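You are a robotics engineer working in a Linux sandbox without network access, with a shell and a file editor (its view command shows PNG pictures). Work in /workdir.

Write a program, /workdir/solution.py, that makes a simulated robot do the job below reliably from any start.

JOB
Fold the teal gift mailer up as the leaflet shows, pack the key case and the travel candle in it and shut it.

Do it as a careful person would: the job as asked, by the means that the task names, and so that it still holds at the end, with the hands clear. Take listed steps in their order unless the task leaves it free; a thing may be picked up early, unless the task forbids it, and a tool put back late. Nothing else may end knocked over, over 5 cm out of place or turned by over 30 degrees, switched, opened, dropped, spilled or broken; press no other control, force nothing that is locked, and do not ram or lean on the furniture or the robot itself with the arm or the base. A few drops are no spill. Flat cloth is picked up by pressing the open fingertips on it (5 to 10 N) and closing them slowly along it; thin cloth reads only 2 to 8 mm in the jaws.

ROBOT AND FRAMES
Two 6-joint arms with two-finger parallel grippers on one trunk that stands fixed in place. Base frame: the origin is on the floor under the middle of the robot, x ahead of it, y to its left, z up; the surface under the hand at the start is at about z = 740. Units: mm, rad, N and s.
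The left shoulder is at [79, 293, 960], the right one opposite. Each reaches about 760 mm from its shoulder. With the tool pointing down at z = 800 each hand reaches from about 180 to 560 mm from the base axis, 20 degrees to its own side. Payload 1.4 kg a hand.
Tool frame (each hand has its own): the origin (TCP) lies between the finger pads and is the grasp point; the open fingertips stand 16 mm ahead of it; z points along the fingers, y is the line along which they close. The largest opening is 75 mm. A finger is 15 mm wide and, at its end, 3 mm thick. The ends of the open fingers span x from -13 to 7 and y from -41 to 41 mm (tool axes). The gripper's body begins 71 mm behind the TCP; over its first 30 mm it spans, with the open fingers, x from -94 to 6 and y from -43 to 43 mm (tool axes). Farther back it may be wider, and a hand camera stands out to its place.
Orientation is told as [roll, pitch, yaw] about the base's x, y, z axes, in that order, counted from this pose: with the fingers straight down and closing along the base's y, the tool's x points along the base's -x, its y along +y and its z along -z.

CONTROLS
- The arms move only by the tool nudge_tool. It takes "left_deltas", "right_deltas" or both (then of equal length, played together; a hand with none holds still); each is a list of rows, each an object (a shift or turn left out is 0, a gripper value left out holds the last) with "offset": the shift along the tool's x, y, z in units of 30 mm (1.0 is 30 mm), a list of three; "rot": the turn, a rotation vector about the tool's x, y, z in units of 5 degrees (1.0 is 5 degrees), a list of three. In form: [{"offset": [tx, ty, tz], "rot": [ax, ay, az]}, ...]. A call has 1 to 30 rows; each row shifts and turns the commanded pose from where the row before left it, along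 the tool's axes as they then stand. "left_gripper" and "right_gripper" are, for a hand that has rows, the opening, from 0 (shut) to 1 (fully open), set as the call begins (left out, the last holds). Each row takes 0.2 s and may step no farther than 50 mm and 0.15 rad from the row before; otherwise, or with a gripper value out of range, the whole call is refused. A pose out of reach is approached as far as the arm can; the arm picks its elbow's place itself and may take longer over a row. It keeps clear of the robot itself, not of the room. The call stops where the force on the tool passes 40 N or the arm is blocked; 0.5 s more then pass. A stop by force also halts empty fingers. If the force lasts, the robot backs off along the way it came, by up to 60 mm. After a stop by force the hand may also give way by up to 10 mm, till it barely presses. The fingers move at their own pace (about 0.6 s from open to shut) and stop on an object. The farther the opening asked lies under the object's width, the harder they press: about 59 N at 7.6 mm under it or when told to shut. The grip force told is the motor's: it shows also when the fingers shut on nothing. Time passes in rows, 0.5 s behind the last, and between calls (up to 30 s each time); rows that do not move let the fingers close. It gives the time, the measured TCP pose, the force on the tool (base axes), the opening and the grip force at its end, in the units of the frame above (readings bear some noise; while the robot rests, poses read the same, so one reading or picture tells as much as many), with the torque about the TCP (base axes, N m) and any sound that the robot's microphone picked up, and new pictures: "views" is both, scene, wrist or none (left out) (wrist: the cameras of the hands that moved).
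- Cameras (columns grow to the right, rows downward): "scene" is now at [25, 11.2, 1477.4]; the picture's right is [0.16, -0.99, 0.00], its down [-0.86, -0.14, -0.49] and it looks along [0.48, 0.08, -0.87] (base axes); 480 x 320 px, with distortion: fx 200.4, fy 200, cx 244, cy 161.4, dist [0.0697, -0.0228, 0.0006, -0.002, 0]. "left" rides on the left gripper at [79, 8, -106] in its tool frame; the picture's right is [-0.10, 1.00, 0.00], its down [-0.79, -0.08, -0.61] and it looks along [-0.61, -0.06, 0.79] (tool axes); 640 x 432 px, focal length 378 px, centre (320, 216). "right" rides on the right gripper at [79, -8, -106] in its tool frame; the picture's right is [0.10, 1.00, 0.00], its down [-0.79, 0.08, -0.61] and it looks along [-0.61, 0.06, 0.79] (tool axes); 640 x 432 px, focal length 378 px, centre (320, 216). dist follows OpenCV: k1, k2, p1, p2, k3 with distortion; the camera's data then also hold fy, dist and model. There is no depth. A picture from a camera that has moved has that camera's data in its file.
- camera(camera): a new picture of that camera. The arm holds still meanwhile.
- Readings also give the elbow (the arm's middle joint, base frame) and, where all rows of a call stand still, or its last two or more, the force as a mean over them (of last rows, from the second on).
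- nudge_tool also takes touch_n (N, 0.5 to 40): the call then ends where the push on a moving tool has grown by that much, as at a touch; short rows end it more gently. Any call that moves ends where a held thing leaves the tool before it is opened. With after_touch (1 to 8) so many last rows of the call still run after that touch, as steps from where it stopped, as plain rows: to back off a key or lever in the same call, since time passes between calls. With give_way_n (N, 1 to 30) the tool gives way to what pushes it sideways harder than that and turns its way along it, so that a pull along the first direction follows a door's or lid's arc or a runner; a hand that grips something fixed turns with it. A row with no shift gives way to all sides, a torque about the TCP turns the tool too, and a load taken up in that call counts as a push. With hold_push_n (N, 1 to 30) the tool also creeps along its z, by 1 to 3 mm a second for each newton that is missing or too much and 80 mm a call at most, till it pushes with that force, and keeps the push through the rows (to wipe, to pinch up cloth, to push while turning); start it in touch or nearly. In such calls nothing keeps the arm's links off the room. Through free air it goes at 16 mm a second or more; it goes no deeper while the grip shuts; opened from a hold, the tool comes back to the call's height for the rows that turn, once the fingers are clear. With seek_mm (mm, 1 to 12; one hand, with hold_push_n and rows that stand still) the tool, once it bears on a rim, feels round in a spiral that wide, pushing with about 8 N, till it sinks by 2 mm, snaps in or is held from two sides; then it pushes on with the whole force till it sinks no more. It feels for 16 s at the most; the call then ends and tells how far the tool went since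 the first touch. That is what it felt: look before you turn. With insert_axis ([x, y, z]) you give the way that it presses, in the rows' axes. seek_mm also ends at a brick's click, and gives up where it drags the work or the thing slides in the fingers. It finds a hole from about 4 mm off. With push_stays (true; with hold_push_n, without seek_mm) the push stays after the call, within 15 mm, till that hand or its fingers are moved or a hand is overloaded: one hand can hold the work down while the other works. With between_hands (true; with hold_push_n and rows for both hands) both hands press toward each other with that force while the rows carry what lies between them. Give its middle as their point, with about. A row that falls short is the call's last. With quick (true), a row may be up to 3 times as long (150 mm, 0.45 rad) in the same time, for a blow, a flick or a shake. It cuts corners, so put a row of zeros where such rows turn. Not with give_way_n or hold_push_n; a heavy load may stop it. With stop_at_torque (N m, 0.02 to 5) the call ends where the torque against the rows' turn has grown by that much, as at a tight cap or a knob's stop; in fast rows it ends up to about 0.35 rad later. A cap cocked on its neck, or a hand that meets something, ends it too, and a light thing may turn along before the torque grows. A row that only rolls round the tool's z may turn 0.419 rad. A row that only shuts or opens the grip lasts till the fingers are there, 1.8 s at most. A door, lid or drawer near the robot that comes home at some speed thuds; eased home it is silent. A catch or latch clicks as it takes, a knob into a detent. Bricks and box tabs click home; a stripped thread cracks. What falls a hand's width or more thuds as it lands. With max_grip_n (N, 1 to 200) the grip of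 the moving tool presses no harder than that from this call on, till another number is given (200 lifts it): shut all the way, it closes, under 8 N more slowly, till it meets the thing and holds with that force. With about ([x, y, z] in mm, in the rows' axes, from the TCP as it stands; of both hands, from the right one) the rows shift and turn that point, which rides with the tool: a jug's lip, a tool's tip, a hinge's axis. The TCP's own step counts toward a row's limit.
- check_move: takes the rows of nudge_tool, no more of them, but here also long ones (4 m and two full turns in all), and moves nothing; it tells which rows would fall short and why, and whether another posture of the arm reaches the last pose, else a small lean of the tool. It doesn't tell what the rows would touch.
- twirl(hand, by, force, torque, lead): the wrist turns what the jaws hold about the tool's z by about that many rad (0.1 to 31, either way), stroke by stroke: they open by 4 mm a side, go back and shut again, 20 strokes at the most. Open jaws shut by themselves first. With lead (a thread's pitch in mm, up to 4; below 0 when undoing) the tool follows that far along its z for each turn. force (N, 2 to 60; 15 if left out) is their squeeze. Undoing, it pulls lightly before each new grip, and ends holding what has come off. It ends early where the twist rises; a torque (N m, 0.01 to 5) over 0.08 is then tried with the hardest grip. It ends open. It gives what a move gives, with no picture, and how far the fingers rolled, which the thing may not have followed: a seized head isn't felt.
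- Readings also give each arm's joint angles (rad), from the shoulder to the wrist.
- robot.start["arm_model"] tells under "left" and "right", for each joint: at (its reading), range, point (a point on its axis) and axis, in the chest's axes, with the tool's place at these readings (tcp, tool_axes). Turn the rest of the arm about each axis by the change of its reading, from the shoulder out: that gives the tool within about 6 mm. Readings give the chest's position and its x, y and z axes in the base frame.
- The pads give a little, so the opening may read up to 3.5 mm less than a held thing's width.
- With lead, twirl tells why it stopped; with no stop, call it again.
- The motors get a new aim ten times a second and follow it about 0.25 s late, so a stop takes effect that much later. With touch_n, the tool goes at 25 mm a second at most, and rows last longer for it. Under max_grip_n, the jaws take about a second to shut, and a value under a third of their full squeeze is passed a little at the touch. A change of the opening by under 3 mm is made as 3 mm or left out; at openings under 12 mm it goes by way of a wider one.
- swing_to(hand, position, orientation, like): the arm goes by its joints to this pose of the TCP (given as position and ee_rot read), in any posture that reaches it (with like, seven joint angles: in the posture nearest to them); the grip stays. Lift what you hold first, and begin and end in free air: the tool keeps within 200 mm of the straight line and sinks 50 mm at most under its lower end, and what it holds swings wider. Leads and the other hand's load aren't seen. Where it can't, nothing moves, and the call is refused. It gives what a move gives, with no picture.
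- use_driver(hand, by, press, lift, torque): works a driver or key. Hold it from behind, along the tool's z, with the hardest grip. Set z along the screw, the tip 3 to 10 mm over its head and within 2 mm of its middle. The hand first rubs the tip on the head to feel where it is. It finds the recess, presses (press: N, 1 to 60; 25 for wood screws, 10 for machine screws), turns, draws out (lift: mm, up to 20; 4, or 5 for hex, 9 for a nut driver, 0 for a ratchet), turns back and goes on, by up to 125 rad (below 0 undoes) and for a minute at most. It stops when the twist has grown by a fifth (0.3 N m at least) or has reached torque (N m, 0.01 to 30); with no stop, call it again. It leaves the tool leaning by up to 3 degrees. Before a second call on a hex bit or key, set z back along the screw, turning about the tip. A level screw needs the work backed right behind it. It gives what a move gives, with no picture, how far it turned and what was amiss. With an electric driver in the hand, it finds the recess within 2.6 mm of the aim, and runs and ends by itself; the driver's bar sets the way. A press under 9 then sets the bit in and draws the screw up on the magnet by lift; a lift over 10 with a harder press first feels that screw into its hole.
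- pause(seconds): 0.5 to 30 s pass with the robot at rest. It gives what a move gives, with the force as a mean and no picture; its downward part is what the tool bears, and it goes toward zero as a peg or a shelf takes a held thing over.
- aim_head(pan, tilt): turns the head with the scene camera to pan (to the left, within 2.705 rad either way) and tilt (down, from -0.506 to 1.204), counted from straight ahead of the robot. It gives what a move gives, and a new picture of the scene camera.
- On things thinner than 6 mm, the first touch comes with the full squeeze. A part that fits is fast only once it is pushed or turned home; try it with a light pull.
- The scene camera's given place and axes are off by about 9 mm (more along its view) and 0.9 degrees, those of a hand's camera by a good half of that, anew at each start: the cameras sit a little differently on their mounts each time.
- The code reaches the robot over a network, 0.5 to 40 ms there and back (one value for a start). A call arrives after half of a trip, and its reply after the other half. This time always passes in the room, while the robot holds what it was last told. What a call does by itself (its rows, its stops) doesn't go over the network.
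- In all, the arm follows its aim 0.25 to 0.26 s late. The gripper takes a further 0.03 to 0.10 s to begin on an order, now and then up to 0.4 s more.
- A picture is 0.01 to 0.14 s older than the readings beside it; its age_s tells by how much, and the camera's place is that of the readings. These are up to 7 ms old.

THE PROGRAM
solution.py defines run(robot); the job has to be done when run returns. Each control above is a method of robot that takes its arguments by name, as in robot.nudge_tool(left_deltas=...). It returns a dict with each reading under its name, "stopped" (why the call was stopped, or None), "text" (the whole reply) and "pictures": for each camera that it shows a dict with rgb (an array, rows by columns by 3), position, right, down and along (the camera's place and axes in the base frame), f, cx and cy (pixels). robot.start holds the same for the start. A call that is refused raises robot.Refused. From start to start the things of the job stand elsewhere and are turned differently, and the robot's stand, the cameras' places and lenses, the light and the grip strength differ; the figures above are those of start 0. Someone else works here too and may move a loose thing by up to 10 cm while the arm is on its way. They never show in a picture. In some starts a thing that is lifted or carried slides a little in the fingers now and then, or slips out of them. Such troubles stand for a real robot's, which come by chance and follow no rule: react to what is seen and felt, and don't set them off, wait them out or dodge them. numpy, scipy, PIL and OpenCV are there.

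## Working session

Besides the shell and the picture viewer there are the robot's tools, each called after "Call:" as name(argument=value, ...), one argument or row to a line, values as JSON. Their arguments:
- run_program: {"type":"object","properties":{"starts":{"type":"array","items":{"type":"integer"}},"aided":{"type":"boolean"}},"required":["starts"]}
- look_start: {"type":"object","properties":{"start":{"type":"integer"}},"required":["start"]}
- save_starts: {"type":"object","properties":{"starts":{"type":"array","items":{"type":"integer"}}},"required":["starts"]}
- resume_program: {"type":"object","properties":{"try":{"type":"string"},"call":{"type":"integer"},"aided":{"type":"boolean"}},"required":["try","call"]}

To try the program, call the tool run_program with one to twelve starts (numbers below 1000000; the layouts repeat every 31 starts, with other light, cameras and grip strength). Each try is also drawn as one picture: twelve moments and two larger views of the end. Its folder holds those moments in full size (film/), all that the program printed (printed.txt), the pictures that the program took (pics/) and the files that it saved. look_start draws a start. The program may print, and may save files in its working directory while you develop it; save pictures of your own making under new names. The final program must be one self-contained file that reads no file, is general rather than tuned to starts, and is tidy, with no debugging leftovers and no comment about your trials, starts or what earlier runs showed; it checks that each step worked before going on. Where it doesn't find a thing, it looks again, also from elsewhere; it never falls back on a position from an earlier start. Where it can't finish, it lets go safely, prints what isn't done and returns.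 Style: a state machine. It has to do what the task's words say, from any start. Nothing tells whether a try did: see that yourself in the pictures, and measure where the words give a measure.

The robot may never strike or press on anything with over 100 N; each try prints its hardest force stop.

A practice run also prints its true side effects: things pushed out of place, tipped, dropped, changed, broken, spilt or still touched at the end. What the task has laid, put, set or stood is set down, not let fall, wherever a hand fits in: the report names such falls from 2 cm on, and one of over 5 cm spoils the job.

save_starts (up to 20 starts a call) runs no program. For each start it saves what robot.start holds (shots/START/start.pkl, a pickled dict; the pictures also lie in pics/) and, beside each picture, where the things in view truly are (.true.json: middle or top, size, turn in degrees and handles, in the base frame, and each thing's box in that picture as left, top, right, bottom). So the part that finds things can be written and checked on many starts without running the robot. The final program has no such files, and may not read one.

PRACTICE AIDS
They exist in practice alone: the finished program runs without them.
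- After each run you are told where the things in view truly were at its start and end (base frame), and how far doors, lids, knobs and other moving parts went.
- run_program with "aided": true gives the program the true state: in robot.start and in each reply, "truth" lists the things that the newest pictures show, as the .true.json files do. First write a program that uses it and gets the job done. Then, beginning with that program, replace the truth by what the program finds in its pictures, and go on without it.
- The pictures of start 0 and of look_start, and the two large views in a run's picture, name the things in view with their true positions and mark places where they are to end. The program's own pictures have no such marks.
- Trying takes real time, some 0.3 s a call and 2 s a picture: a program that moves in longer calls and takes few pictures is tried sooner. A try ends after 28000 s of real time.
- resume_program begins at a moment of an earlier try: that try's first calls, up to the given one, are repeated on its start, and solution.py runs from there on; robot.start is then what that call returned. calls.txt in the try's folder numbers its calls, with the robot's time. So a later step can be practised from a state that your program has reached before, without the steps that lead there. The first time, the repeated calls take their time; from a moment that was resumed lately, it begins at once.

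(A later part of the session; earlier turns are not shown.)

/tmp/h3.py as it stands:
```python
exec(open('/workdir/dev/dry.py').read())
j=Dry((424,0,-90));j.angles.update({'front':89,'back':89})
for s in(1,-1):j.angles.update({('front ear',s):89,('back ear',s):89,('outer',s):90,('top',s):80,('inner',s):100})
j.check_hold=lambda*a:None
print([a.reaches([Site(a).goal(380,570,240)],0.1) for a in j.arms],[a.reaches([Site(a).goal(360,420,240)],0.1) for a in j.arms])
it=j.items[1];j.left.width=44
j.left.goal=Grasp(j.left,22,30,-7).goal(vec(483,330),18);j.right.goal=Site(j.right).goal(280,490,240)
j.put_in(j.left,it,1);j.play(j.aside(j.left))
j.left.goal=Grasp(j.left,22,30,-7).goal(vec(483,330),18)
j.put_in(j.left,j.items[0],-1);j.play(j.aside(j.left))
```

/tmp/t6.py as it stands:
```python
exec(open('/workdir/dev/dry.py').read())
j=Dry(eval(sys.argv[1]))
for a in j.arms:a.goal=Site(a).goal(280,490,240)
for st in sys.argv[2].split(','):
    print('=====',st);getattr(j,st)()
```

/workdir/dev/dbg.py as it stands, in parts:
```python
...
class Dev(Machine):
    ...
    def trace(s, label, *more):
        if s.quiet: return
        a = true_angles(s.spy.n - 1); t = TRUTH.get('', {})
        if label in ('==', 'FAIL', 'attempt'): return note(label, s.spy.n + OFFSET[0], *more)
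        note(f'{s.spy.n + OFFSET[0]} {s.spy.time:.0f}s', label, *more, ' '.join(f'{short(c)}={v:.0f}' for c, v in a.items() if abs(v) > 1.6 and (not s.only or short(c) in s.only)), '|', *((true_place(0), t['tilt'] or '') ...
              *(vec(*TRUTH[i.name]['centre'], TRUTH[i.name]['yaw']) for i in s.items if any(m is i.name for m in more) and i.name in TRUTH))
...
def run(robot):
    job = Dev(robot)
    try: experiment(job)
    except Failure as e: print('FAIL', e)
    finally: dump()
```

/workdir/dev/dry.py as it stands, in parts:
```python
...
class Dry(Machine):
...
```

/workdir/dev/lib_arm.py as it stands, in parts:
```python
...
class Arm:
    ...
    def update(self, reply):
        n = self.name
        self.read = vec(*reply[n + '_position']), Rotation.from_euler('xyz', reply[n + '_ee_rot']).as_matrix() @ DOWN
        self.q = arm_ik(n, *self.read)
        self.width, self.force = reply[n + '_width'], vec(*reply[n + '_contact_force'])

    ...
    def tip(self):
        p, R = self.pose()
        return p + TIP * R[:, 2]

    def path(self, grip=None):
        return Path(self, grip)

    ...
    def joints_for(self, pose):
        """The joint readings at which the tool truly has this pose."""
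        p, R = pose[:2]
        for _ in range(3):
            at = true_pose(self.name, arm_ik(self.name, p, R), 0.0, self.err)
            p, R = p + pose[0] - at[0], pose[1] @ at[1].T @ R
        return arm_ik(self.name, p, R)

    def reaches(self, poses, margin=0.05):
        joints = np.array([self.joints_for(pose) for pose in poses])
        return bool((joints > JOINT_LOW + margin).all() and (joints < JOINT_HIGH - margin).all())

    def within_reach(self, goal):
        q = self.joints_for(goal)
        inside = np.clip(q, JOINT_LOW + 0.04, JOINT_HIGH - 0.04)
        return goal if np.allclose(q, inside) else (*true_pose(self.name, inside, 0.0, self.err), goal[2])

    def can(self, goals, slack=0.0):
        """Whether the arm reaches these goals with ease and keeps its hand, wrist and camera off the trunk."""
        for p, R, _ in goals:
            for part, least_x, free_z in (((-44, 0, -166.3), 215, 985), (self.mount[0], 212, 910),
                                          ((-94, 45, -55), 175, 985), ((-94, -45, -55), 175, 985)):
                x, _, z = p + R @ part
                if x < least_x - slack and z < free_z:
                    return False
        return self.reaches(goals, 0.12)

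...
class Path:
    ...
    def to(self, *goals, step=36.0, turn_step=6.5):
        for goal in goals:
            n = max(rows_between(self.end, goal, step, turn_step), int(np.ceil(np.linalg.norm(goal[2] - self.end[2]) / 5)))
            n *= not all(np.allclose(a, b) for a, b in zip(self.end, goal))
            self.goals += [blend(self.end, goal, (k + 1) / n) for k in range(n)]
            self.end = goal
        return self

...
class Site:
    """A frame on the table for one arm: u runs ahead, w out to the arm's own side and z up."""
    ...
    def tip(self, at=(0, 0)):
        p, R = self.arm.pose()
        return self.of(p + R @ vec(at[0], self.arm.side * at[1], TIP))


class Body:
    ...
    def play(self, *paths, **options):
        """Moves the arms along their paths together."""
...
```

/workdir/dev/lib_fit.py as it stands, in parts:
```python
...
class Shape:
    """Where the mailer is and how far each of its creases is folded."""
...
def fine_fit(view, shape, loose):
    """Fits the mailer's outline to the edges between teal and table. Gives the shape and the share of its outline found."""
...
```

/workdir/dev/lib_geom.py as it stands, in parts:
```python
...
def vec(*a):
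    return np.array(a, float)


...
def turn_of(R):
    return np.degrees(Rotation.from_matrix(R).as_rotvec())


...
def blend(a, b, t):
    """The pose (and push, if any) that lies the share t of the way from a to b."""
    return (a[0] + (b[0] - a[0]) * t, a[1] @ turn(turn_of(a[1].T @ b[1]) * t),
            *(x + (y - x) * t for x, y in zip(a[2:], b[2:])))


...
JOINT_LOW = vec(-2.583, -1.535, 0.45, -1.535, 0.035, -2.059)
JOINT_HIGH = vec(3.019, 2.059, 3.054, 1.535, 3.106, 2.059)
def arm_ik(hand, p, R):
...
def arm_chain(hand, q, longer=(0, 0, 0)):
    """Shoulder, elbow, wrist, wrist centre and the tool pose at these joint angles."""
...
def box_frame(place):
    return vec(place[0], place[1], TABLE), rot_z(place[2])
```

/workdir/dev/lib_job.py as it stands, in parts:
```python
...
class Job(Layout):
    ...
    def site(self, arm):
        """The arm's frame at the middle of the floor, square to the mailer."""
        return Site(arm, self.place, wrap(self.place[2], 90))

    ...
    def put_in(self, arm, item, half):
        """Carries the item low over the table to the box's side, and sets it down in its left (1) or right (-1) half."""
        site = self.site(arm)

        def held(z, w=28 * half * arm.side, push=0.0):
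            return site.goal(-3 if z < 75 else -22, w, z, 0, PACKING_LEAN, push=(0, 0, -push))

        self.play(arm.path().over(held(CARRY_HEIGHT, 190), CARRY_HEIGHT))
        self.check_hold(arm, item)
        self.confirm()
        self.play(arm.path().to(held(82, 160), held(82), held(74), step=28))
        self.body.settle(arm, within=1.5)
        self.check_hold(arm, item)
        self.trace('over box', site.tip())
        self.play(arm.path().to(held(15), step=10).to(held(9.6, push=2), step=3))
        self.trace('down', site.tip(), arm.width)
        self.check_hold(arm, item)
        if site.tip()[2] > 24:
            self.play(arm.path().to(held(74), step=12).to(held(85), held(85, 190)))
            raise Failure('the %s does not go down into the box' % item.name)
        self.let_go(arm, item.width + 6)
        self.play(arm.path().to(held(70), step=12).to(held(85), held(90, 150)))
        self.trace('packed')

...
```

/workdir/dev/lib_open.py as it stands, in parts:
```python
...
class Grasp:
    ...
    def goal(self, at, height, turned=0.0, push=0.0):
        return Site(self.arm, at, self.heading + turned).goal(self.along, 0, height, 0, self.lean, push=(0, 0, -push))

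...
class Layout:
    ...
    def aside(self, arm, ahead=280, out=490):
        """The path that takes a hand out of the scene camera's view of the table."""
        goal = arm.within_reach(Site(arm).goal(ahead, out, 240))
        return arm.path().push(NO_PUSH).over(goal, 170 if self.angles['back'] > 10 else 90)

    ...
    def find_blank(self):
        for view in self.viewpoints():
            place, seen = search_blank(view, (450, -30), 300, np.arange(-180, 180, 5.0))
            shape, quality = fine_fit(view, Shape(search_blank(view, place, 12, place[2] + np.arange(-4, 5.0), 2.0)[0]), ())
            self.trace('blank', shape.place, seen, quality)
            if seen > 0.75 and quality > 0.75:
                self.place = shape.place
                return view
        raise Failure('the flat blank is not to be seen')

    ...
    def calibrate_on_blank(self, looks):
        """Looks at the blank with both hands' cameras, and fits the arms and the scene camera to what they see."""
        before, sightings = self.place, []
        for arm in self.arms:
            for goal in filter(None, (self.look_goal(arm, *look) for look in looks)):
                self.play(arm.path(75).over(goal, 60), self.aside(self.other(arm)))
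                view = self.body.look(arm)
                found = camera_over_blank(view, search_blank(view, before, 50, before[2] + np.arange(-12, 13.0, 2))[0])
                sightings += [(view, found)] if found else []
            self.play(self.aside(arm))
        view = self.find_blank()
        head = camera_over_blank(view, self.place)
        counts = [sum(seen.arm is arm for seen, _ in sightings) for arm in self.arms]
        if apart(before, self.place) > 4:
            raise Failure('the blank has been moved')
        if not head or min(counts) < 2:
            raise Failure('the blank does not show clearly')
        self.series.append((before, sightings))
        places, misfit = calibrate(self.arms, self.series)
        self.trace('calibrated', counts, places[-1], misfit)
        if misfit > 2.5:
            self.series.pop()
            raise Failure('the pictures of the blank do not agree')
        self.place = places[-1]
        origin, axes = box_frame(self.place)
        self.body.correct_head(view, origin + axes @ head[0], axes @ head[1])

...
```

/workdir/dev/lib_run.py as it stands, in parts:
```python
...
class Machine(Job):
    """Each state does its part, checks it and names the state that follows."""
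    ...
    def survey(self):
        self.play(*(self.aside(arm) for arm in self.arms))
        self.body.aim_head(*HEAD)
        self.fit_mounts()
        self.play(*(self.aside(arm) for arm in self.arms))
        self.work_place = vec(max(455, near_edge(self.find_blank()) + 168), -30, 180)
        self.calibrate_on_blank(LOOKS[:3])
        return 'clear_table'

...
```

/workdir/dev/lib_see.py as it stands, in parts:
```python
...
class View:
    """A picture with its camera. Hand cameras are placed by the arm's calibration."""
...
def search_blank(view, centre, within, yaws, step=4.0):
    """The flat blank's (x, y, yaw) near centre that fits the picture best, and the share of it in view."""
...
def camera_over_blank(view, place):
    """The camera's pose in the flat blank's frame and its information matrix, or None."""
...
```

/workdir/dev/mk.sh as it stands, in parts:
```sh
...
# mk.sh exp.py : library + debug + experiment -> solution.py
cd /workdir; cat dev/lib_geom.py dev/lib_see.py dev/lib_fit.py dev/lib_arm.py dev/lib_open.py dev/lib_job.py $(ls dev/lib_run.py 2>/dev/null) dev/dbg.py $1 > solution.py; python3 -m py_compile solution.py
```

```bash
cd /workdir
for s in 2 6 9 10; do echo "#### $s"; sed -n '/== [0-9]* tuck_flap/,$p' runs/072_start$s/trace.txt | sed -E 's/ (fe|be|o|t|i)[LR]=[0-9]*//g; s/ (fr|ba)=(8[89]|90)//g' | cut -c1-150 | head -$([ $s = 6 ] && echo 70 || echo 18); done
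```

```text
#### 2
== 287 tuck_flap
290 568s wall held [-20.1  85.7  41.5] 8.60 wL=94 wR=96 | [429.3   8.7 -88.6] 
292 572s fit [469.4  85.1 -90. ] 0.90 wL=94 wR=96 | [475.7  87.3 -90.7] 
294 578s tuck held [ 54.5  52.5 198. ] 2.20 tu=2 wL=94 wR=96 | [475.7  87.3 -90.7] 
295 580s tuck over [ 44.4  55.3 191.3] li=-4 tu=38 wL=94 wR=96 | [475.7  87.3 -90.7] 
296 582s tuck over [ 40.4  54.2 173. ] ba=87 li=-8 tu=76 wL=94 wR=96 | [477.3  88.  -90. ] 
297 583s tuck over [ 40.6  50.7 151. ] ba=86 li=-6 tu=107 wL=94 wR=96 | [481.3  88.7 -88.2] 
301 592s free tu=56 wL=94 wR=96 | [478.7  87.3 -89.7] 
308 604s fit [404.1 -15.5 -89.6] 0.91 -2 38 tu=56 wR=96 | [410.3 -15.7 -89.3] 
FAIL 308 the tuck flap is not folded
== 314 tuck_flap
315 615s fit [404.1 -15.6 -89.7] 0.90 11 1  | [410. -16. -89.] 
318 622s wall held [-19.6  85.7  42.8] 8.60 tu=56 wR=96 | [409.7 -14.3 -89.7] 
320 626s fit [468.4  83.8 -90.6] 0.83 tu=56 wL=94 wR=96 | [474.3  87.  -91.1] 
322 633s tuck held [ 39.2  51.9 207.7] 2.20 li=-4 tu=28 wL=94 wR=96 | [474.7  87.  -91.1] 
323 635s tuck over [ 27.9  55.6 193.6] li=-6 tu=54 wL=94 wR=96 | [474.7  87.  -91.1] 
324 636s tuck over [ 21.4  54.5 168.5] li=-8 tu=87 wL=94 wR=96 | [475.   87.3 -90.7] 
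FAIL 324 the right hand does not reach [485.  17. 888.]
#### 6
== 289 tuck_flap
292 577s wall held [-17.2  85.1  44.9] 8.90 wL=95 wR=95 | [421.3  -8.3 -88.6] 
294 581s fit [470.3  87.7 -90.2] 0.88 wL=95 wR=95 | [468.3  85.  -91.1] 
296 587s tuck held [ 50.5  48.3 198. ] 2.00 wL=95 wR=95 | [468.3  85.  -91.1] 
297 589s tuck over [ 39.2  50.4 191.9] tu=34 wL=95 wR=95 | [468.3  85.  -91.1] 
298 590s tuck over [ 34.4  49.2 173.1] li=-5 tu=73 wL=95 wR=95 | [469.3  84.7 -90.7] 
299 592s tuck over [ 35.7  47.8 150.3] li=-4 tu=105 wL=95 wR=95 | [472.3  84.7 -89.3] 
303 601s free tu=54 wL=95 wR=95 | [469.7  83.  -91.1] 1
310 613s fit [401.5 -22.5 -90.4] 0.90 7 16 tu=54 wL=95 wR=95 | [398.3 -26.3 -90.3] 
FAIL 310 the tuck flap is not folded
== 316 tuck_flap
317 624s fit [401.3 -22.5 -90.3] 0.87 8 14 wR=95 | [398. -26. -90.] 
320 631s wall held [-16.6  84.2  45.5] 8.90 tu=54 wL=95 wR=95 | [398.3 -28.3 -90.3] 
322 635s fit [470.9  85.4 -90.6] 0.85 tu=54 wL=95 wR=95 | [469.   83.  -91.1] 
324 642s tuck held [ 30.5  49.5 203.9] 2.00 li=-2 tu=30 wL=95 wR=95 | [469.3  83.  -91.1] 
325 643s tuck over [ 27.2  52.8 189.2] li=-6 tu=59 wL=95 wR=95 | [469.3  83.  -91.1] 
326 645s tuck over [ 20.9  51.9 166.7] li=-6 tu=87 wL=95 wR=95 | [469.7  83.  -91.1] 
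327 646s tuck over [ 20.8  50.  146.1] ba=87 tu=108 wL=95 wR=95 | [473.3  83.  -88.9] 1
331 655s free tu=62 wL=95 wR=95 | [470.3  82.3 -90.7] 
338 668s fit [401.7 -23.1 -90.5] 0.89 10 9 tu=62 wL=95 wR=95 | [397.7 -27.3 -90.3] 
FAIL 338 the tuck flap is not folded
== 344 tuck_flap
345 678s fit [401.5 -23.5 -90.2] 0.88 12 3 wR=95 | [398. -27. -90.] 
348 685s wall held [-14.5  82.9  46.2] 8.90 tu=62 wL=95 wR=95 | [398.3 -30.7 -90.3] 
350 689s fit [467.6  84.8 -90.2] 0.85 tu=62 wL=95 wR=95 | [466.3  82.  -91.1] 
352 696s tuck held [ 32.1  49.7 204. ] 2.60 li=-4 tu=36 wL=95 wR=95 | [466.3  82.  -91.1] 
353 698s tuck over [ 20.2  52.7 192.9] li=-3 tu=53 wL=95 wR=95 | [466.3  82.  -91.1] 
354 699s tuck over [ 12.5  52.  167.3] li=-4 tu=84 wL=95 wR=95 | [466.3  82.  -91.1] 
355 701s tuck over [ 14.6  51.2 143. ] tu=107 wL=95 wR=95 | [469.7  81.7 -89.3] 
359 710s free ba=91 tu=63 wL=95 wR=95 | [468.7  81.  -91.1] 
366 722s fit [399.5 -23.1 -90.3] 0.85 1 98 ba=91 tu=63 wL=95 wR=95 | [396.3 -27.3 -90.6] 
== 366 shut
370 728s over tuck [  4.8  10.1 177.6] ba=91 li=3 tu=67 wL=95 wR=95 | [396.3 -27.3 -90.6] 
371 730s down 1.39 98.00 [ 10.3   7.2 164.3] [  9.4 154.8] ba=91 li=6 tu=78 wL=95 wR=95 | [396.3 -27.3 -90.6] 
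372 731s down 2.39 75 [  6.7  12.8 169. ] [  8.6 170. ] ba=91 li=4 tu=75 wL=95 wR=95 | [396.3 -27.3 -90.6] 
373 732s down 3.39 92 [  0.7  11.6 156. ] [  5.6 157.5] ba=91 li=7 tu=91 wL=95 wR=95 | [396.3 -27.3 -90.6] 
374 733s down 3.39 108 [  0.9  11.8 143.9] [  7.9 146.5] ba=91 li=8 tu=106 wL=95 wR=95 | [396.3 -27.3 -90.6] 
375 734s beak 4 116 [ 40.1  13.3 132.5] [ 47.1 142. ] 37.60 ba=91 li=8 tu=122 wL=95 wR=95 | [395.6 -28.  -91. ] 
376 736s beak 14 116 [ 29.3  14.4 130.9] [ 32.9 140. ] 37.60 ba=91 li=15 tu=123 wL=95 wR=95 | [394.6 -28.8 -91. ] 
377 737s beak 25 116 [ 14.4  15.  126.7] [ 18.1 135. ] 38.00 ba=91 li=25 tu=124 wL=95 wR=95 | [393.3 -29.3 -91.3] 1
378 738s beak 35 116 [  2.4  15.5 119.3] [  5.6 128. ] 38.00 ba=91 li=35 tu=123 wL=95 wR=95 | [391.7 -30.  -91.5] 
379 740s beak 45 116 [ -8.4  14.7 109.8] [ -5.5 119. ] 38.00 ba=91 li=46 tu=123 wL=95 wR=95 | [391.3 -29.8 -91.8] 
380 741s beak 55 116 [-17.2  14.   97.9] [-14.8 108.2] 38.00 ba=91 li=57 tu=122 wL=95 wR=95 | [391.6 -29.5 -91.7] 
381 743s beak 64 116 [-22.1  13.2  89.8] [-21.5  97.3] 37.60 ba=91 li=65 tu=122 wL=95 wR=95 | [392.7 -29.  -91.5] 
382 745s tuck let go [-24.4  14.8  87.3] ba=91 li=68 tu=104 wL=95 wR=95 | [391.3 -29.8 -91.8] 
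383 747s shut [-26.3  11.2  61.6] ba=91 li=89 tu=90 wL=95 wR=95 | [391.3 -29.8 -91.8] 
384 748s pressed [-28.4  14.   57.7] ba=91 li=91 tu=88 wL=95 wR=95 | [391.3 -29.8 -91.8] 
388 756s fit [394.3 -25.4 -91.4] 0.95 112 |
#### 9
== 298 tuck_flap
301 598s wall held [-17.1  85.1  46.1] 8.80 wL=96 | [420.7  -5.8 -90.1] 
303 602s fit [471.8  85.1 -90. ] 0.90 wL=96 wR=96 | [465.6  79.  -91. ] 
305 608s tuck held [ 50.6  48.1 195.1] 2.00 wL=96 wR=96 | [465.6  79.  -91. ] 
306 610s tuck over [ 41.3  50.7 189.6] li=-2 tu=35 wL=96 wR=96 | [465.6  79.  -91. ] 
307 612s tuck over [ 37.8  49.5 172.2] ba=87 li=-6 tu=75 wL=96 wR=96 | [466.3  78.7 -90.6] 
308 613s tuck over [ 35.5  47.4 151.1] ba=87 li=-3 tu=104 wL=96 wR=96 | [469.4  79.  -89. ] 
312 622s free tu=55 wL=96 wR=96 | [466.4  77.7 -90.9] 
319 634s fit [402.6 -19.6 -89.5] 0.92 -3 38 tu=55 wR=96 | [395.6 -25.3 -90.3] 
FAIL 319 the tuck flap is not folded
== 325 tuck_flap
326 645s fit [402.6 -19.3 -89.7] 0.93 -2 39  | [396. -25. -90.] 
329 652s wall held [-19.   85.3  47. ] 8.80 tu=55 wR=96 | [395.6 -26.5 -90.5] 
331 656s fit [472.9  84.9 -90.3] 0.85 tu=55 wL=96 wR=96 | [466.3  78.2 -91.3] 
333 664s tuck held [ 32.8  49.8 187.1] 2.00 li=-3 tu=41 wL=96 wR=96 | [466.7  78.5 -91.5] 
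334 666s tuck over [ 44.2  51.8 177.9] li=-8 tu=66 wL=96 wR=96 | [466.7  78.5 -91.5] 
335 667s tuck over [ 43.2  50.8 163.9] ba=87 li=-10 tu=89 wL=96 wR=96 | [466.8  78.  -91.3] 
336 669s tuck over [ 41.3  49.3 151.8] ba=86 li=-5 tu=105 wL=96 wR=96 | [470.4  78.5 -89.5] 
#### 10
== 323 tuck_flap
326 633s wall held [-18.8  82.7  42.5] 8.80 wL=97 wR=95 | [ 458.7 -125.   -91.1] 
328 638s fit [471.6  83.  -90.2] 0.91 wL=97 wR=95 | [476.3  82.  -91.1] 
330 645s tuck held [ 52.1  49.4 199.3] 2.10 li=-2 tu=4 wL=97 wR=95 | [475.7  82.  -91.1] 
331 646s tuck over [ 43.8  52.3 192. ] li=-6 tu=40 wL=97 wR=95 | [476.3  82.  -91.1] 
332 648s tuck over [ 38.7  50.8 172.6] ba=87 li=-8 tu=78 wL=97 wR=95 | [477.3  82.3 -90.3] 
333 650s tuck over [ 34.2  47.8 150.8] ba=86 li=-4 tu=106 wL=97 wR=95 | [480.3  83.3 -88.2] 
337 658s free tu=58 wL=97 wR=95 | [476.3  82.7 -90.7] 1
344 670s fit [405.8 -18.9 -89.8] 0.94 -4 39 tu=58 wR=95 | [411.3 -19.3 -89.7] 
FAIL 344 the tuck flap is not folded
== 350 tuck_flap
351 680s fit [405.9 -19.  -89.9] 0.94 -4 40  | [411. -19. -90.] 
354 687s wall held [-18.8  82.9  42.6] 8.80 tu=58 wR=95 | [411.3 -22.7 -89.7] 
356 691s fit [468.6  85.  -90.7] 0.89 tu=58 wL=96 wR=95 | [473.7  84.  -91.1] 
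358 698s tuck held [ 47.1  59.5 192. ] 0.00 li=-8 tu=48 wL=96 wR=95 | [475.7  85.  -90. ] 3
359 700s tuck over [ 58.9  60.3 190.6] tu=48 wL=96 wR=95 | [476.3  85.  -90. ] 1
360 701s tuck over [ 54.7  60.4 174.7] tu=51 wL=96 wR=95 | [476.3  85.  -90. ] 1
361 703s tuck over [ 59.5  62.1 172.7] tu=60 wL=96 wR=95 | [476.3  85.3 -90.3] 
```

```bash
cd /workdir; F='s/ (fe|be|o|t|i)[LR]=[0-9]*//g; s/ (fr|ba)=(8[89]|90)//g'; echo "#### 4"; sed -E "$F" runs/072_start4/trace.txt | cut -c1-170 | sed -n '14,48p'; echo "#### 12"; head -12 runs/072_start12/trace.txt | cut -c1-150;  echo "#### 10"; sed -n '/== [0-9]* pack/,/left_wing/p' runs/072_start10/trace.txt | sed -E "$F" | cut -c1-170
```

```text
#### 4
== 40 clear_table
41 48s item travel candle [ 386.4 -390.     0. ] 0.73  | [ 465.9 -114.2 -114. ]  [ 383. -384.  749.  -95.]
42 48s item key case [355.8  80.1  36. ] 0.75  | [ 465.9 -114.2 -114. ]  [356.  83. 748.  35.]
45 51s close look key case left 36.00 30 [360.3  79.5  34.5] 0.75  | [ 466.  -114.2 -114.1]  [356.  83. 748.  35.]
48 54s last look key case [358.8  76.5  37.5] 0.76  | [ 466.  -114.2 -114.1]  [356.  83. 748.  35.]
50 58s gripped [351.3  78.7 745.4] 43.60  | [ 466.  -114.2 -114.1] 
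55 65s set aside [396. 376.] -34.50  | [ 466.  -114.3 -114.1] 
== 56 clear_table
57 67s item travel candle [ 386.4 -390.     0. ] 0.73  | [ 465.9 -114.2 -114. ]  [ 383. -384.  749.  -95.]
58 67s item key case [394.8 369.9   0. ] 0.75  | [ 465.9 -114.2 -114. ]  [395. 375. 748.  -1.]
== 58 line_up
59 67s blank [ 466.1 -118.2 -113.7] 0.89 0.99  | [ 465.9 -114.2 -114. ] 
== 62 line_up
63 78s blank [ 378.1  -73.6 -122.6] 0.90 0.99  | [ 377.8  -69.3 -122.7] 
== 66 line_up
67 88s blank [ 411.3  -37.2 -162.1] 0.89 0.97  | [ 411.3  -33.  -162.3] 
FAIL 69 the left hand does not reach [320. 400. 995.]
== 75 line_up
76 107s blank [ 447.6  -34.1 -176.6] 0.89 1.00  | [ 448.  -30. -177.] 
== 76 calibrate
99 138s blank [ 447.6  -34.1 -176.6] 0.89 0.99  | [ 448.  -30. -177.] 
99 138s calibrated [5, 4] [ 444.8  -33.4 -176.4] 0.93  | [ 448.  -30. -177.] 
== 99 front_wall
105 154s under [-44.2 105.2   9.9] ba=2 li=3 | [ 447.5  -30.1 -177. ] 5
106 159s held fr=12 | [ 449.8  -30.6 -177.1] 
107 162s half fr=35 | [ 449.8  -30.6 -177.1] 
109 169s over [-45.2  21.7  30.6] fr=138-5-5 | [ 449.6  -30.4 -177.1] 
111 192s free fr=83 | [ 449.8  -30.6 -177.1] 
113 195s fit [ 446.5  -34.1 -176.6] 0.99 81 fr=83 | [ 449.5  -30.7 -177.2] 
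== 113 back_wall
119 211s under [-29.1 256.9  12.6] fr=83 ba=2 li=3 | [ 449.4  -30.4 -177.1] 
120 216s up fr=83 ba=26 tu=2 | [ 449.4  -30.4 -177.1] 
FAIL 122 left hand out of reach, approached as far as the arm can: row 2 (row 2: the arm would meet the robot's body; short by 4.0 mm and 0.017 rad)
attempt 123 left hand out of reach, approached as far as the arm can: row 1 (row 1: the arm would meet the robot's body; short by 3.0 mm and 0.017 rad)
attempt 124 left hand out of reach, approached as far as the arm can: row 1 (row 1: the arm would meet the robot's body; short by 15.0 mm and 0.017 rad)
#### 12
== 0 survey
4 4s mount [  80.8    8.6 -106.9] True  | [437.7 -75.9 139.7] 
5 4s mount [  73.8   -6.7 -106.5] True  | [437.7 -75.9 139.7] 
7 6s blank [426.4 -91.2 139.6] 0.95 0.61  | [437.7 -75.9 139.7] 
11 9s blank [426.5 -91.2 139.6] 0.95 0.60  | [437.7 -75.9 139.7] 
15 13s blank [435.2 -98.8 139.6] 0.95 0.57  | [438. -76. 140.] 
19 18s blank [421.  -82.  139.5] 0.94 0.67  | [437.7 -75.9 139.7] 
FAIL 20 the flat blank is not to be seen
== 22 survey
26 24s blank [426.6 -91.4 139.6] 0.95 0.59  | [437.7 -75.9 139.7] 
30 27s blank [426.5 -91.3 139.6] 0.95 0.58  | [437.7 -75.9 139.7] 
34 31s blank [435.4 -98.7 139.6] 0.95 0.56  | [438. -76. 140.] 
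#### 10
== 216 pack
217 481s filled 0 | [425.3  -1.3 -90.3] 
218 481s item travel candle [ 386.4 -389.4    0. ] 0.60 | [425.3  -1.3 -90.3]  [ 391. -391.  749.   97.]
221 484s close look travel candle right 0.00 30 [ 388.8 -389.4    0. ] 0.74 | [425.4  -1.5 -90.3]  [ 391. -391.  749.   97.]
226 488s last look travel candle [ 394.8 -387.9    0. ] 0.63 | [425.4  -1.5 -90.3]  [ 391. -391.  749.   97.]
228 492s gripped [ 392.1 -390.1  747.2] 47.40 | [425.4  -1.5 -90.3] 
231 494s fit [420.8  -0.3 -90.1] 0.95 | [425.4  -1.5 -90.3] 
235 499s over box [-2.6 27.4 74.2] | [425.4  -1.5 -90.3] 
236 501s down [-5.1 30.4  9.8] 47.40 | [425.4  -1.4 -90.3] 
238 505s packed | [425.4  -1.5 -90.3] 
240 508s fit [420.7  -0.4 -90.1] 0.95  | [425.  -1. -90.] 
== 240 pack
241 508s filled 1724  | [425.  -1. -90.] 
242 508s item key case [522.9 302.1  75. ] 0.73  | [425.  -1. -90.]  [526. 300. 748.  78.]
245 512s close look key case left 75.00 30 [519.3 305.1  78. ] 0.77 | [425.3  -1.3 -90.3]  [526. 300. 748.  78.]
249 514s last look key case [520.8 304.2  79.5] 0.79 | [425.3  -1.3 -90.3]  [526. 300. 748.  78.]
251 519s gripped [518.3 296.7 744.5] 43.50 | [425.3  -1.3 -90.3] 
254 522s fit [420.8  -0.3 -90.1] 0.95 | [425.3  -1.3 -90.3] 
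256 526s over box [-2.3 29.2 74.5] | [424.3 -86.  -91.1] 
257 528s down [29.5 -2.  56.8] 43.00 | [ 457.3 -118.   -91.1] 
FAIL 258 the key case does not go down into the box
== 264 pack
265 543s fit [414.3  -0.9 -84.8] 0.03 | [ 457. -118.  -91.] 
265 543s fit [ 451.6 -117.   -91.4] 0.94 | [ 457. -118.  -91.] 
266 543s filled 1480 | [ 457. -118.  -91.] 
267 543s item key case [526.5 303.6  76.5] 0.73 | [ 457. -118.  -91.]  [530. 301. 748.  78.]
270 546s close look key case left 76.50 30 [522.9 307.2  78. ] 0.75 | [ 457.3 -118.   -91.1]  [530. 301. 748.  78.]
274 549s last look key case [525.  308.4  78. ] 0.81 | [ 457.3 -118.   -91.1]  [530. 301. 748.  78.]
276 553s gripped [520.2 300.5 745.8] 43.50 | [ 457.3 -118.   -91.1] 
279 557s fit [ 451.5 -117.1  -91.3] 0.95 | [ 457.3 -118.   -91.1] 
283 562s over box [-3.  27.7 75.4] | [ 457.3 -118.   -91.1] 
284 564s down [-6.4 28.9  9.5] 43.50 | [ 457.3 -118.   -91.1] 
286 568s packed | [ 457.3 -118.   -91.1] 
288 572s fit [ 451.8 -117.   -91.3] 0.94 | [ 457. -118.  -91.] 
== 288 pack
289 572s filled 5064 | [ 457. -118.  -91.] 
== 289 left_wing
```

```bash
cd /workdir; python3 dev/show.py 072_start12 2,3,4,5,6,7 3 0.7
```

```text
runs/072_start12 46
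```

View /workdir/v/a.png

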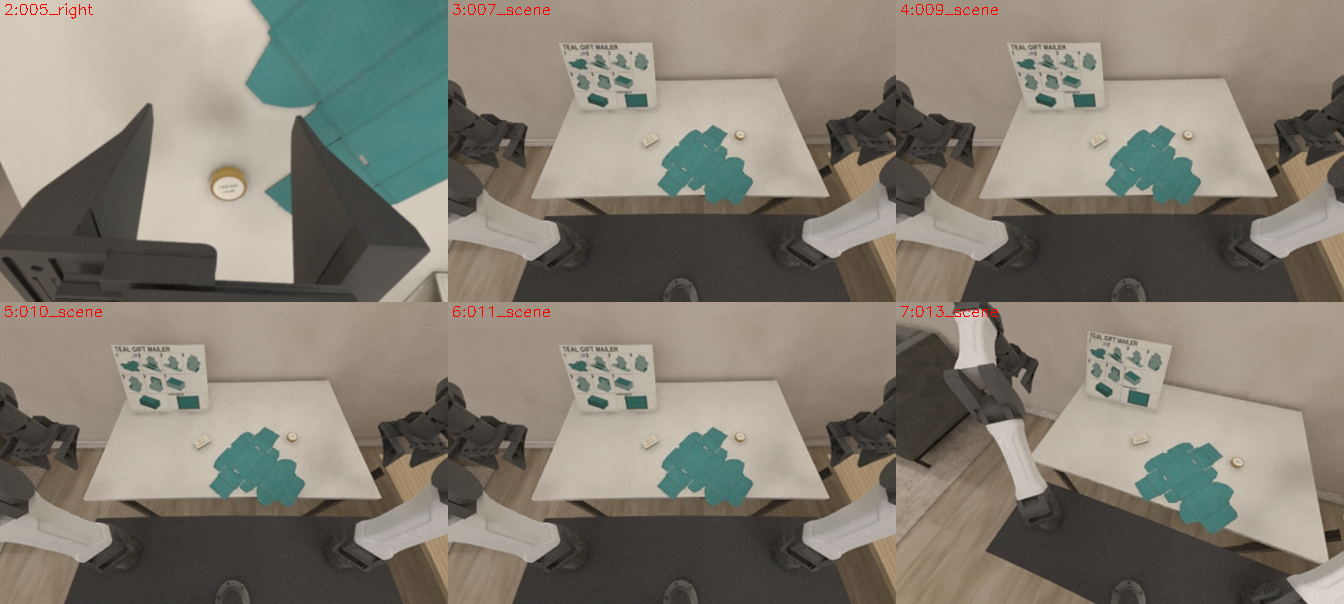

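```bash
cd /workdir; cat > /tmp/a1.py <<'E'
exec(open('/workdir/dev/dry.py').read())
L,P=pickle.load(open('/workdir/runs/072_start12/log.pkl','rb'))
for p in [p for p in P if p['cam']=='scene'][:6]:
    v=View(p);pl,seen=search_blank(v,(450,-30),300,np.arange(-180,180,5.));sh,q=fine_fit(v,Shape(search_blank(v,pl,12,pl[2]+np.arange(-4,5.),2.)[0]),())
    h=camera_over_blank(v,sh.place);o,A=box_frame(sh.place)
    print(p['n'],sh.place,round(seen,2),round(q,2),None if not h else (o+A@h[0]-v.pos,turn_of(A@h[1]@v.axes.T)))
L,P=pickle.load(open('/workdir/runs/072_start10/log.pkl','rb'))
for e in L:
    if 250<=e['n']<=260:
        r=e['reply'];print(e['n'],e['name'],len(e['kw'].get('left_deltas',[])),r.get('left_position'),r.get('left_contact_force'),r.get('left_ft_torque'),r.get('left_width'),r.get('left_grasp_force'),r.get('stopped'),[(t['centre'],t.get('yaw'),t.get('tilt')) for t in r.get('truth') or [] if t['name']=='key case'])
E
python3 /tmp/a1.py; ls runs/072_start10/pics | grep -n "25[0-9]_\|249_" 
```

```text
2 [426.5 -91.2 139.6] 0.95 0.59 (array([  2.4,  -9.7, -22.5]), array([ 0.6, -0.6, -0.2]))
7 [426.4 -91.2 139.6] 0.95 0.61 (array([  2.3, -10.1, -22.1]), array([ 0.7, -0.6, -0.2]))
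9 [426.4 -91.1 139.6] 0.95 0.59 (array([  2.4,  -9.6, -22.4]), array([ 0.6, -0.6, -0.2]))
10 [426.5 -91.2 139.6] 0.95 0.6 (array([  2.1,  -9.8, -22.6]), array([ 0.6, -0.7, -0.2]))
11 [426.5 -91.2 139.6] 0.95 0.6 (array([  2.3,  -9.5, -22.6]), array([ 0.6, -0.7, -0.2]))
13 [435.3 -98.8 139.6] 0.95 0.57 (array([  7.9, -14.9, -23.2]), array([ 0.9, -0.5, -0.2]))
250 nudge_tool 4 [526.0, 279.7, 762.1] [3.2, -0.3, 0.5] [0.05, 0.07, -0.04] 75.0 0.1 None [([526.0, 300.0, 748.0], 78.0, 0)]
251 nudge_tool 3 [526.1, 278.8, 760.7] [-1.9, 0.3, 1.8] [-0.05, -0.02, -0.05] 43.5 28.0 None [([528.0, 299.0, 749.0], 78.0, 0)]
252 nudge_tool 2 [523.6, 278.5, 770.1] [0.4, 1.3, -2.9] [0.04, 0.0, -0.03] 43.5 28.2 None [([525.0, 299.0, 756.0], 78.0, 1)]
253 nudge_tool 12 [415.2, 177.6, 797.4] [3.5, -0.6, -2.5] [0.03, 0.03, 0.08] 42.9 28.5 None [([433.0, 186.0, 762.0], -1.0, 16)]
254 camera 0 None None None None None None [([433.0, 186.0, 762.0], -1.0, 16)]
255 nudge_tool 9 [408.2, 14.6, 833.1] [-5.8, 4.8, 0.4] [-0.04, -0.1, 0.08] 42.9 28.3 None [([429.0, 27.0, 798.0], -1.0, 16)]
256 nudge_tool 1 [409.9, 11.4, 837.1] [-1.1, 1.1, -3.0] [-0.04, 0.01, -0.09] 42.9 27.8 None [([432.0, 27.0, 801.0], -1.0, 15)]
257 nudge_tool 8 [438.9, -18.2, 820.8] [-3.1, 3.2, 17.7] [-0.19, 0.06, -0.14] 43.0 28.4 None [([469.0, -5.0, 790.0], -1.0, 10)]
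258 nudge_tool 12 [396.9, 178.3, 847.8] [3.8, -2.7, -0.9] [0.07, 0.06, 0.1] 42.9 28.2 None [([414.0, 186.0, 812.0], -1.0, 16)]
259 nudge_tool 15 [527.3, 281.9, 771.9] [-4.1, -1.0, 5.2] [-0.07, 0.22, 0.02] 42.9 28.7 None [([530.0, 301.0, 749.0], 78.0, 0)]
260 nudge_tool 2 [529.5, 281.7, 769.6] [-1.5, -0.6, 3.0] [-0.04, 0.05, 0.02] 74.9 0.1 None [([530.0, 301.0, 748.0], 78.0, 0)]
103:249_scene.json
104:249_scene.png
105:250_scene.json
106:250_scene.png
107:253_right.json
108:253_right.png
109:258_right.json
110:258_right.png
```

```bash
cd /workdir; cat > /tmp/a2.py <<'E'
exec(open('/workdir/dev/dry.py').read())
L,P=pickle.load(open('/workdir/runs/072_start4/log.pkl','rb'))
for e in L:
    if 121<=e['n']<=126:
        a=e['arms']['left'];p,R=a['sent'];q=arm_ik('left',p,R);ch=arm_chain('left',q)
        print(e['n'],len(e['kw'].get('left_deltas',[])),'sent',p,'wc',ch[3],'wrist',ch[2],'cam',p+R@vec(79,8,-106),'elbow',ch[1],np.round(q,2),e['reply'].get('left_position'))
print(a['err'])
E
python3 /tmp/a2.py; for x in 446 470 490; do echo "######## $x"; python3 /tmp/t6.py "$x,-34,-178" raise_front,raise_back,face_front | grep -E "=====|JOINT|WRISTX|CAMX|HANDS" | sed -E 's/ [a-zA-Z]+:[a-z]+ -?[0-9]+@[0-9]+//g; s/ low [0-9]+//g' | cut -c1-120; done
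```

```text
121 30 sent [265.9 -15.  747.1] wc [196.3  -3.2 904. ] wrist [182.3  27.9 969.7] cam [242.8  93.9 818.9] elbow [ 126.7  151.8 1182.2] [ 1.1  0.6  2.2 -0.1  1.8 -0.6] [278.2, -36.6, 771.4]
122 3 sent [222.7  45.8 705.6] wc [184.2  23.8 871.8] wrist [178.   37.6 944.2] cam [215.7 137.1 801.2] elbow [ 133.1  137.5 1171.4] [ 1.1  0.6  2.3  0.   1.7 -0.5] [275.5, -35.4, 768.0]
123 2 sent [274.3 -33.5 763.6] wc [198.5 -10.6 916.3] wrist [182.5  25.4 978.9] cam [248.1  80.2 826.2] elbow [ 123.8  157.  1185.9] [ 1.1  0.5  2.2 -0.2  1.8 -0.5] [274.8, -36.0, 767.6]
124 7 sent [248.7 -15.7 837.8] wc [172.4   9.8 989.8] wrist [ 158.    47.  1052.1] cam [222.   99.1 898.1] elbow [  89.   225.1 1217. ] [ 1.2  0.2  2.3  0.1  1.8 -0.5] [274.8, -35.9, 767.6]
125 5 sent [276.5 -35.8 833.3] wc [199.2 -10.  984.9] wrist [ 182.5   27.3 1046.5] cam [249.1  79.2 893.2] elbow [ 103.6  203.  1209.5] [ 1.1  0.3  2.2  0.   1.8 -0.5] [245.8, 13.6, 774.3]
126 0 sent [276.5 -35.8 833.3] wc [199.2 -10.  984.9] wrist [ 182.5   27.3 1046.5] cam [249.1  79.2 893.2] elbow [ 103.6  203.  1209.5] [ 1.1  0.3  2.2  0.   1.8 -0.5] [246.0, 13.7, 774.3]
[-0.6 -0.2 -0.   4.1 -0.6  2.   0.5 -0.5  0.6 -1.7 -0.1  0.  11.6 -5.  -2.4  0.7 -0.5 -2.1 -0.2  2.1  0.2 -0.1  0. ]
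######## 446
===== raise_front
   n=18 R | L | HANDS 50@11 wr 285
   n=13 L | HANDS 22@8 wr 249
   n=13 R | HANDS 48@0 wr 279
   n=15 L | HANDS 25@14 wr 243
   n=10 L | HANDS 25@0 wr 247
===== raise_back
   n=22 R | HANDS 50@14 wr 282
   n=33 L WRISTX 200 CAMX 219
   n=19 R | HANDS 49@18 wr 266
   n=14 R | HANDS 50@0 wr 270
===== face_front
   n=23 L WRISTX 205 | HANDS 45@11 wr 346
######## 470
===== raise_front
   n=18 R | L | HANDS 50@11 wr 285
   n=13 L | HANDS 22@8 wr 249
   n=13 R | HANDS 48@0 wr 279
   n=15 L | HANDS 25@14 wr 243
   n=10 L | HANDS 25@0 wr 247
===== raise_back
   n=22 R | HANDS 50@14 wr 282
   n=19 R | HANDS 49@18 wr 266
   n=14 R | HANDS 50@0 wr 270
===== face_front
   n=23 L | HANDS 45@11 wr 346
######## 490
===== raise_front
   n=18 R | L | HANDS 50@11 wr 285
   n=13 L | HANDS 22@8 wr 249
   n=13 R | HANDS 48@0 wr 279
   n=15 L | HANDS 25@14 wr 243
   n=10 L | HANDS 25@0 wr 247
===== raise_back
   n=22 R | HANDS 50@14 wr 282
   n=19 R | HANDS 49@18 wr 266
   n=14 R | HANDS 50@0 wr 270
===== face_front
   n=23 L | HANDS 45@11 wr 346
```

```bash
cd /workdir; cat > /tmp/a3.py <<'E'
exec(open('/workdir/dev/dry.py').read())
L,P=pickle.load(open('/workdir/runs/072_start4/log.pkl','rb'))
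e=[e for e in L if e['n']==69][0]
j=Dry((411,-37,-162));a=j.left;a.__dict__.update(e['arms']['left']);a.q_goal=a.joints_for(a.goal)
np.set_printoptions(precision=3)
print(a.goal[0])
for g in j.aside(a,320,400).goals:
    q=a.joints_for(g);print(np.round(g[0]),q,np.minimum(q-JOINT_LOW,JOINT_HIGH-q).min().round(3))
E
python3 /tmp/a3.py
```

```text
[566.372  41.514 756.857]
[566.  42. 757.] [0.431 1.249 0.72  0.789 1.483 0.427] 0.27
[566.  42. 757.] [0.431 1.249 0.72  0.789 1.483 0.427] 0.27
[566.  42. 800.] [0.43  1.209 0.625 0.923 1.482 0.427] 0.175
[522.  62. 783.] [0.429 1.349 0.405 1.241 1.482 0.426] -0.045
[544.  74. 858.] [0.391 0.98  0.842 0.97  1.479 0.384] 0.392
[522. 107. 871.] [0.348 0.826 1.069 0.93  1.477 0.338] 0.605
[499. 139. 885.] [0.301 0.701 1.231 0.925 1.477 0.286] 0.61
[477. 172. 899.] [0.248 0.592 1.356 0.942 1.478 0.229] 0.593
[454. 204. 912.] [0.189 0.495 1.454 0.974 1.482 0.165] 0.561
[432. 237. 926.] [0.122 0.408 1.529 1.017 1.488 0.095] 0.518
[410. 270. 940.] [0.048 0.331 1.585 1.069 1.497 0.016] 0.466
[387. 302. 953.] [-0.034  0.264  1.622  1.128  1.509 -0.07 ] 0.407
[365. 335. 967.] [-0.125  0.209  1.642  1.19   1.526 -0.165] 0.345
[342. 367. 981.] [-0.224  0.166  1.644  1.254  1.546 -0.267] 0.281
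[320. 400. 995.] [-0.329  0.136  1.629  1.316  1.57  -0.375] 0.219
```

```bash
cd /workdir; python3 - <<'E'
p='dev/lib_arm.py';s=open(p).read()
a=s.index("    def within_reach(self");b=s.index("    def can(self")
s=s[:a]+'''    def within_reach(self, goal):
        """The goal, drawn toward an easy pose as far as it takes to reach it."""
        easy = Site(self).goal(330, 300, 190, 0, 15)
        return next((near for near in (blend(goal, easy, t) for t in np.linspace(0, 1, 34)) if self.reaches([near])), easy)

'''+s[b:]
open(p,'w').write(s)
p='dev/lib_open.py';s=open(p).read()
s=s.replace('''            shape, quality = fine_fit(view, Shape(search_blank(view, place, 12, place[2] + np.arange(-4, 5.0), 2.0)[0]), ())
            self.trace('blank', shape.place, seen, quality)
            if seen > 0.75 and quality > 0.75:
''','''            shape, quality = fine_fit(view, Shape(search_blank(view, place, 12, place[2] + np.arange(-4, 5.0), 2.0)[0]), ())
            self.trace('blank', shape.place, seen, quality)
            if seen > 0.75 and camera_over_blank(view, shape.place):
''')
s=s.replace("if not head or min(counts) < 2:","if min(counts) < 2:")
open(p,'w').write(s)
p='dev/lib_run.py';s=open(p).read()
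s=s.replace("max(455, near_edge","max(478, near_edge")
open(p,'w').write(s)
p='dev/lib_job.py';s=open(p).read()
s=s.replace("self.play(arm.path().to(held(82, 160), held(82), held(74), step=28))","self.play(arm.path().to(held(108, 170), held(108), held(100), step=28))")
s=s.replace("-3 if z < 75 else -22","-3 if z < 101 else -22")
s=s.replace("if site.tip()[2] > 24:","if site.tip()[2] > 36:")
s=s.replace("self.play(arm.path().to(held(74), step=12).to(held(85), held(85, 190)))","self.play(arm.path().to(held(100), step=12).to(held(108), held(108, 190)))")
s=s.replace("self.play(arm.path().to(held(70), step=12).to(held(85), held(90, 150)))","self.play(arm.path().to(held(70), step=12).to(held(108), held(108, 150)))")
s=s.replace("self.play(arm.path().to(held(15), step=10).to(held(9.6, push=2), step=3))","self.play(arm.path().to(held(30), step=12).to(held(9.6, push=2), step=4))")
open(p,'w').write(s)
E
python3 /tmp/a3.py | head -6; python3 /tmp/h3.py | head -9; grep -h "last look" runs/072*/trace.txt | sed -E 's/ (fe|be|o|t|i)[LR]=[0-9]*//g; s/ (fr|ba)=(8[89]|90)//g' | cut -c1-80;  grep -h "filled" runs/072*/trace.txt | cut -c1-24 | tr '\n' ';'
```

```text
[566.372  41.514 756.857]
[566.  42. 757.] [0.431 1.249 0.72  0.789 1.483 0.427] 0.27
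[566.  42. 757.] [0.431 1.249 0.72  0.789 1.483 0.427] 0.27
[566.  42. 800.] [0.43  1.209 0.625 0.923 1.482 0.427] 0.175
[559.  49. 847.] [0.423 1.12  0.617 1.024 1.486 0.418] 0.167
[544.  74. 858.] [0.391 0.98  0.842 0.97  1.479 0.384] 0.392
[False, False] [False, False]
   n=5 L
   n=10 L tu:rail 5@9
-- over box 4
   n=12 L fr:fing 7@11 li:rail 4@11 tu:rail 5@2 tL:fing 7@11 iL:fing 7@11 wL:rail 4@9
-- down 7
   n=3 L fr:fing 7@0 li:rail 4@0 tL:fing 4@0 iL:fing 4@0 feL:fing 8@0 wL:rail 4@0
   n=12 L li:rail 4@0 tu:rail 4@4 tL:rail 6@0 iL:rail 6@0 wL:rail 4@2
-- packed 11
32 37s last look travel candle [ 445.5 -232.8    0. ] 0.59  | [403.  -58.6   1. 
226 488s last look travel candle [ 394.8 -387.9    0. ] 0.63 | [425.4  -1.5 -90.
249 514s last look key case [520.8 304.2  79.5] 0.79 | [425.3  -1.3 -90.3]  [526
274 549s last look key case [525.  308.4  78. ] 0.81 | [ 457.3 -118.   -91.1]  [
30 36s last look travel candle [ 267.6 -263.4    0. ] 0.69  | [ 344.3   55.5 -11
218 460s last look travel candle [ 388.8 -388.5    0. ] 0.69 | [427.3   5.3 -88.
239 485s last look key case [369.6 435.6 -81. ] 0.52 | [427.3   5.3 -88.2]  [373
32 36s last look travel candle [ 307.5 -345.6    0. ] 0.77  | [ 466.  -114.2 -11
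48 54s last look key case [358.8  76.5  37.5] 0.76  | [ 466.  -114.2 -114.1]  [3
30 36s last look travel candle [ 601.2 -228.3    0. ] 0.64  | [ 460.1  109.7 -11
218 468s last look travel candle [ 408.9 -397.5    0. ] 0.67 | [419.4  -2.7 -89.
240 493s last look key case [359.4 344.1  -1.5] 0.62 | [417.7  -6.  -88.9]  [345
29 36s last look travel candle [ 503.4 -225.6    0. ] 0.61  | [386.4 -30.   11.8
227 487s last look travel candle [ 385.2 -390.3    0. ] 0.68 | [416.4  -3.  -91.
249 513s last look key case [463.8 353.7 -55.5] 0.65 | [416.2  -3.  -90.8]  [453
217 481s filled 0 oL=90 ;241 508s filled 1724  | ;266 543s filled 1480 tR=;289 572s filled 5064 tR=;210 453s filled 0 oL=90 ;232 479s filled 1600  | ;253 507s filled 4608  | ;209 462s filled 0 oL=90 ;233 489s filled 1612  | ;255 514s filled 4504  | ;214 476s filled 0 oL=90 ;240 506s filled 1676  | ;264 534s filled 4796  | ;
```

```bash
cd /workdir; for s in 2 6 9 10; do echo "## $s"; grep -E "roll [0-9]|SOUND|pressed|under|nudged|lid held" runs/072_start$s/trace.txt | sed -E 's/ (fe|be|w)[LR]=[0-9]*//g; s/\|.*//; s/^[0-9]* [0-9]*s //' | awk '/SOUND/{print prev2; print prev; print; next} /under|nudged|pressed/{print} {prev2=prev; prev=$0}' | grep -v '^$' | cut -c1-100 ; done | grep -v "lid held" | awk '{printf "%s ;", $0} /SOUND|##/{print ""}' | sed -E 's/ (oR=90 tR=(79|80|81) iR=(99|100))//g; s/  +/ /g' | cut -c1-420
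```

```text
## 2 ;
under [-43.4 102. 13.2] ba=3 li=3 ;under [-28. 257.6 14. ] fr=82 ba=2 li=3 ;under [-26.2 203.4 14.2] fr=80 ba=71 oR=6 tR=4 iR=3 ;nudged [-62.6 49. 48.6] fr=90 ba=89 oR=34 ;roll 14 [-7.7 76.9 25.4] 16.90 fr=83 ba=89 oR=90 tR=69 iR=109 ;roll 17 [-7.6 78.4 23.7] 17.60 fr=83 ba=89 oR=90 tR=75 iR=105 ; SOUND 168 heard: click ;
under [-24.8 202.5 14.5] fr=88 ba=89 oL=6 tL=4 iL=4 ;roll 14 [-8. 77. 23.7] 17.60 fr=88 li=2 oL=90 tL=69 iL=108 ;roll 17 [-8. 78.9 22.1] 17.60 fr=88 li=2 oL=90 tL=77 iL=104 ; SOUND 204 heard: click ;
## 6 ;
under [-42. 100.5 14.4] ba=3 li=3 ;under [-29.1 254.9 11.8] fr=83 ba=3 li=3 ;under [-27.4 199.6 13.9] fr=80 ba=71 oR=7 tR=4 iR=4 ;nudged [-61. 52.6 45.3] fr=92 ba=89 oR=34 ;roll 14 [-12.6 75.3 16.5] 17.50 fr=84 ba=89 oR=90 tR=70 iR=109 ;roll 17 [-12.8 76.6 14.9] 18.20 fr=84 ba=89 oR=90 tR=79 iR=102 ; SOUND 167 heard: click ;
under [-29.5 197.8 15.9] fr=88 ba=89 oL=8 tL=5 iL=5 ;roll 14 [-4.9 76.6 28.2] 17.50 fr=88 oL=90 tL=70 iL=106 ;roll 17 [-5.2 77.9 26.9] 17.50 fr=88 oL=90 tL=69 iL=109 ; SOUND 203 heard: click ;
pressed [-28.4 14. 57.7] fr=89 ba=91 li=91 tu=88 oL=90 tL=79 iL=100 tR=80 iR=100 ;## 9 ;
under [-42. 103.1 14.8] ba=3 li=3 ;under [-26.4 257.1 15. ] fr=83 ba=2 li=3 ;under [-23.8 204.2 13.7] fr=80 ba=70 oR=5 tR=4 iR=4 ;nudged [-61.8 50.7 46.9] fr=91 ba=89 oR=34 ;roll 7 [-8.4 73.8 24.9] 18.00 fr=84 ba=88 li=2 oR=90 tR=74 iR=96 ;roll 11 [-8.1 75.2 24.2] 19.40 fr=84 ba=88 li=2 oR=91 tR=74 iR=96 ; SOUND 172 heard: click ;
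under [-25.4 204.1 15.2] fr=88 ba=89 oL=6 tL=5 iL=4 ;roll 11 [-7.8 77.1 24.7] 16.80 fr=88 li=2 oL=90 tL=70 iL=106 ;roll 14 [-8.1 78.9 23.5] 16.80 fr=88 li=2 oL=90 tL=69 iL=109 ; SOUND 208 heard: click ;
## 10 ;
under [-44.3 98.9 14.1] ba=4 li=4 ;under [-30.1 253.4 13.2] fr=83 ba=4 li=3 ;under [-28.1 200. 14.8] fr=80 ba=71 oR=7 tR=5 iR=4 ;nudged [-62.4 50.5 47.7] fr=92 ba=89 oR=34 ;roll 11 [-8.8 76.1 21.6] 16.30 fr=84 ba=89 oR=90 tR=69 iR=108 ;roll 14 [-9.1 78.4 20.4] 16.40 fr=84 ba=89 oR=90 tR=73 iR=107 ; SOUND 177 heard: click ;
under [-28.6 198.8 15.9] fr=88 ba=89 oL=9 tL=6 iL=5 ;roll 7 [-6.9 74. 26.4] 16.30 fr=88 li=2 oL=90 tL=73 iL=99 ;roll 11 [-7.1 76.8 24.4] 15.20 fr=88 li=2 oL=90 tL=69 iL=108 ; SOUND 211 heard: click ;
```

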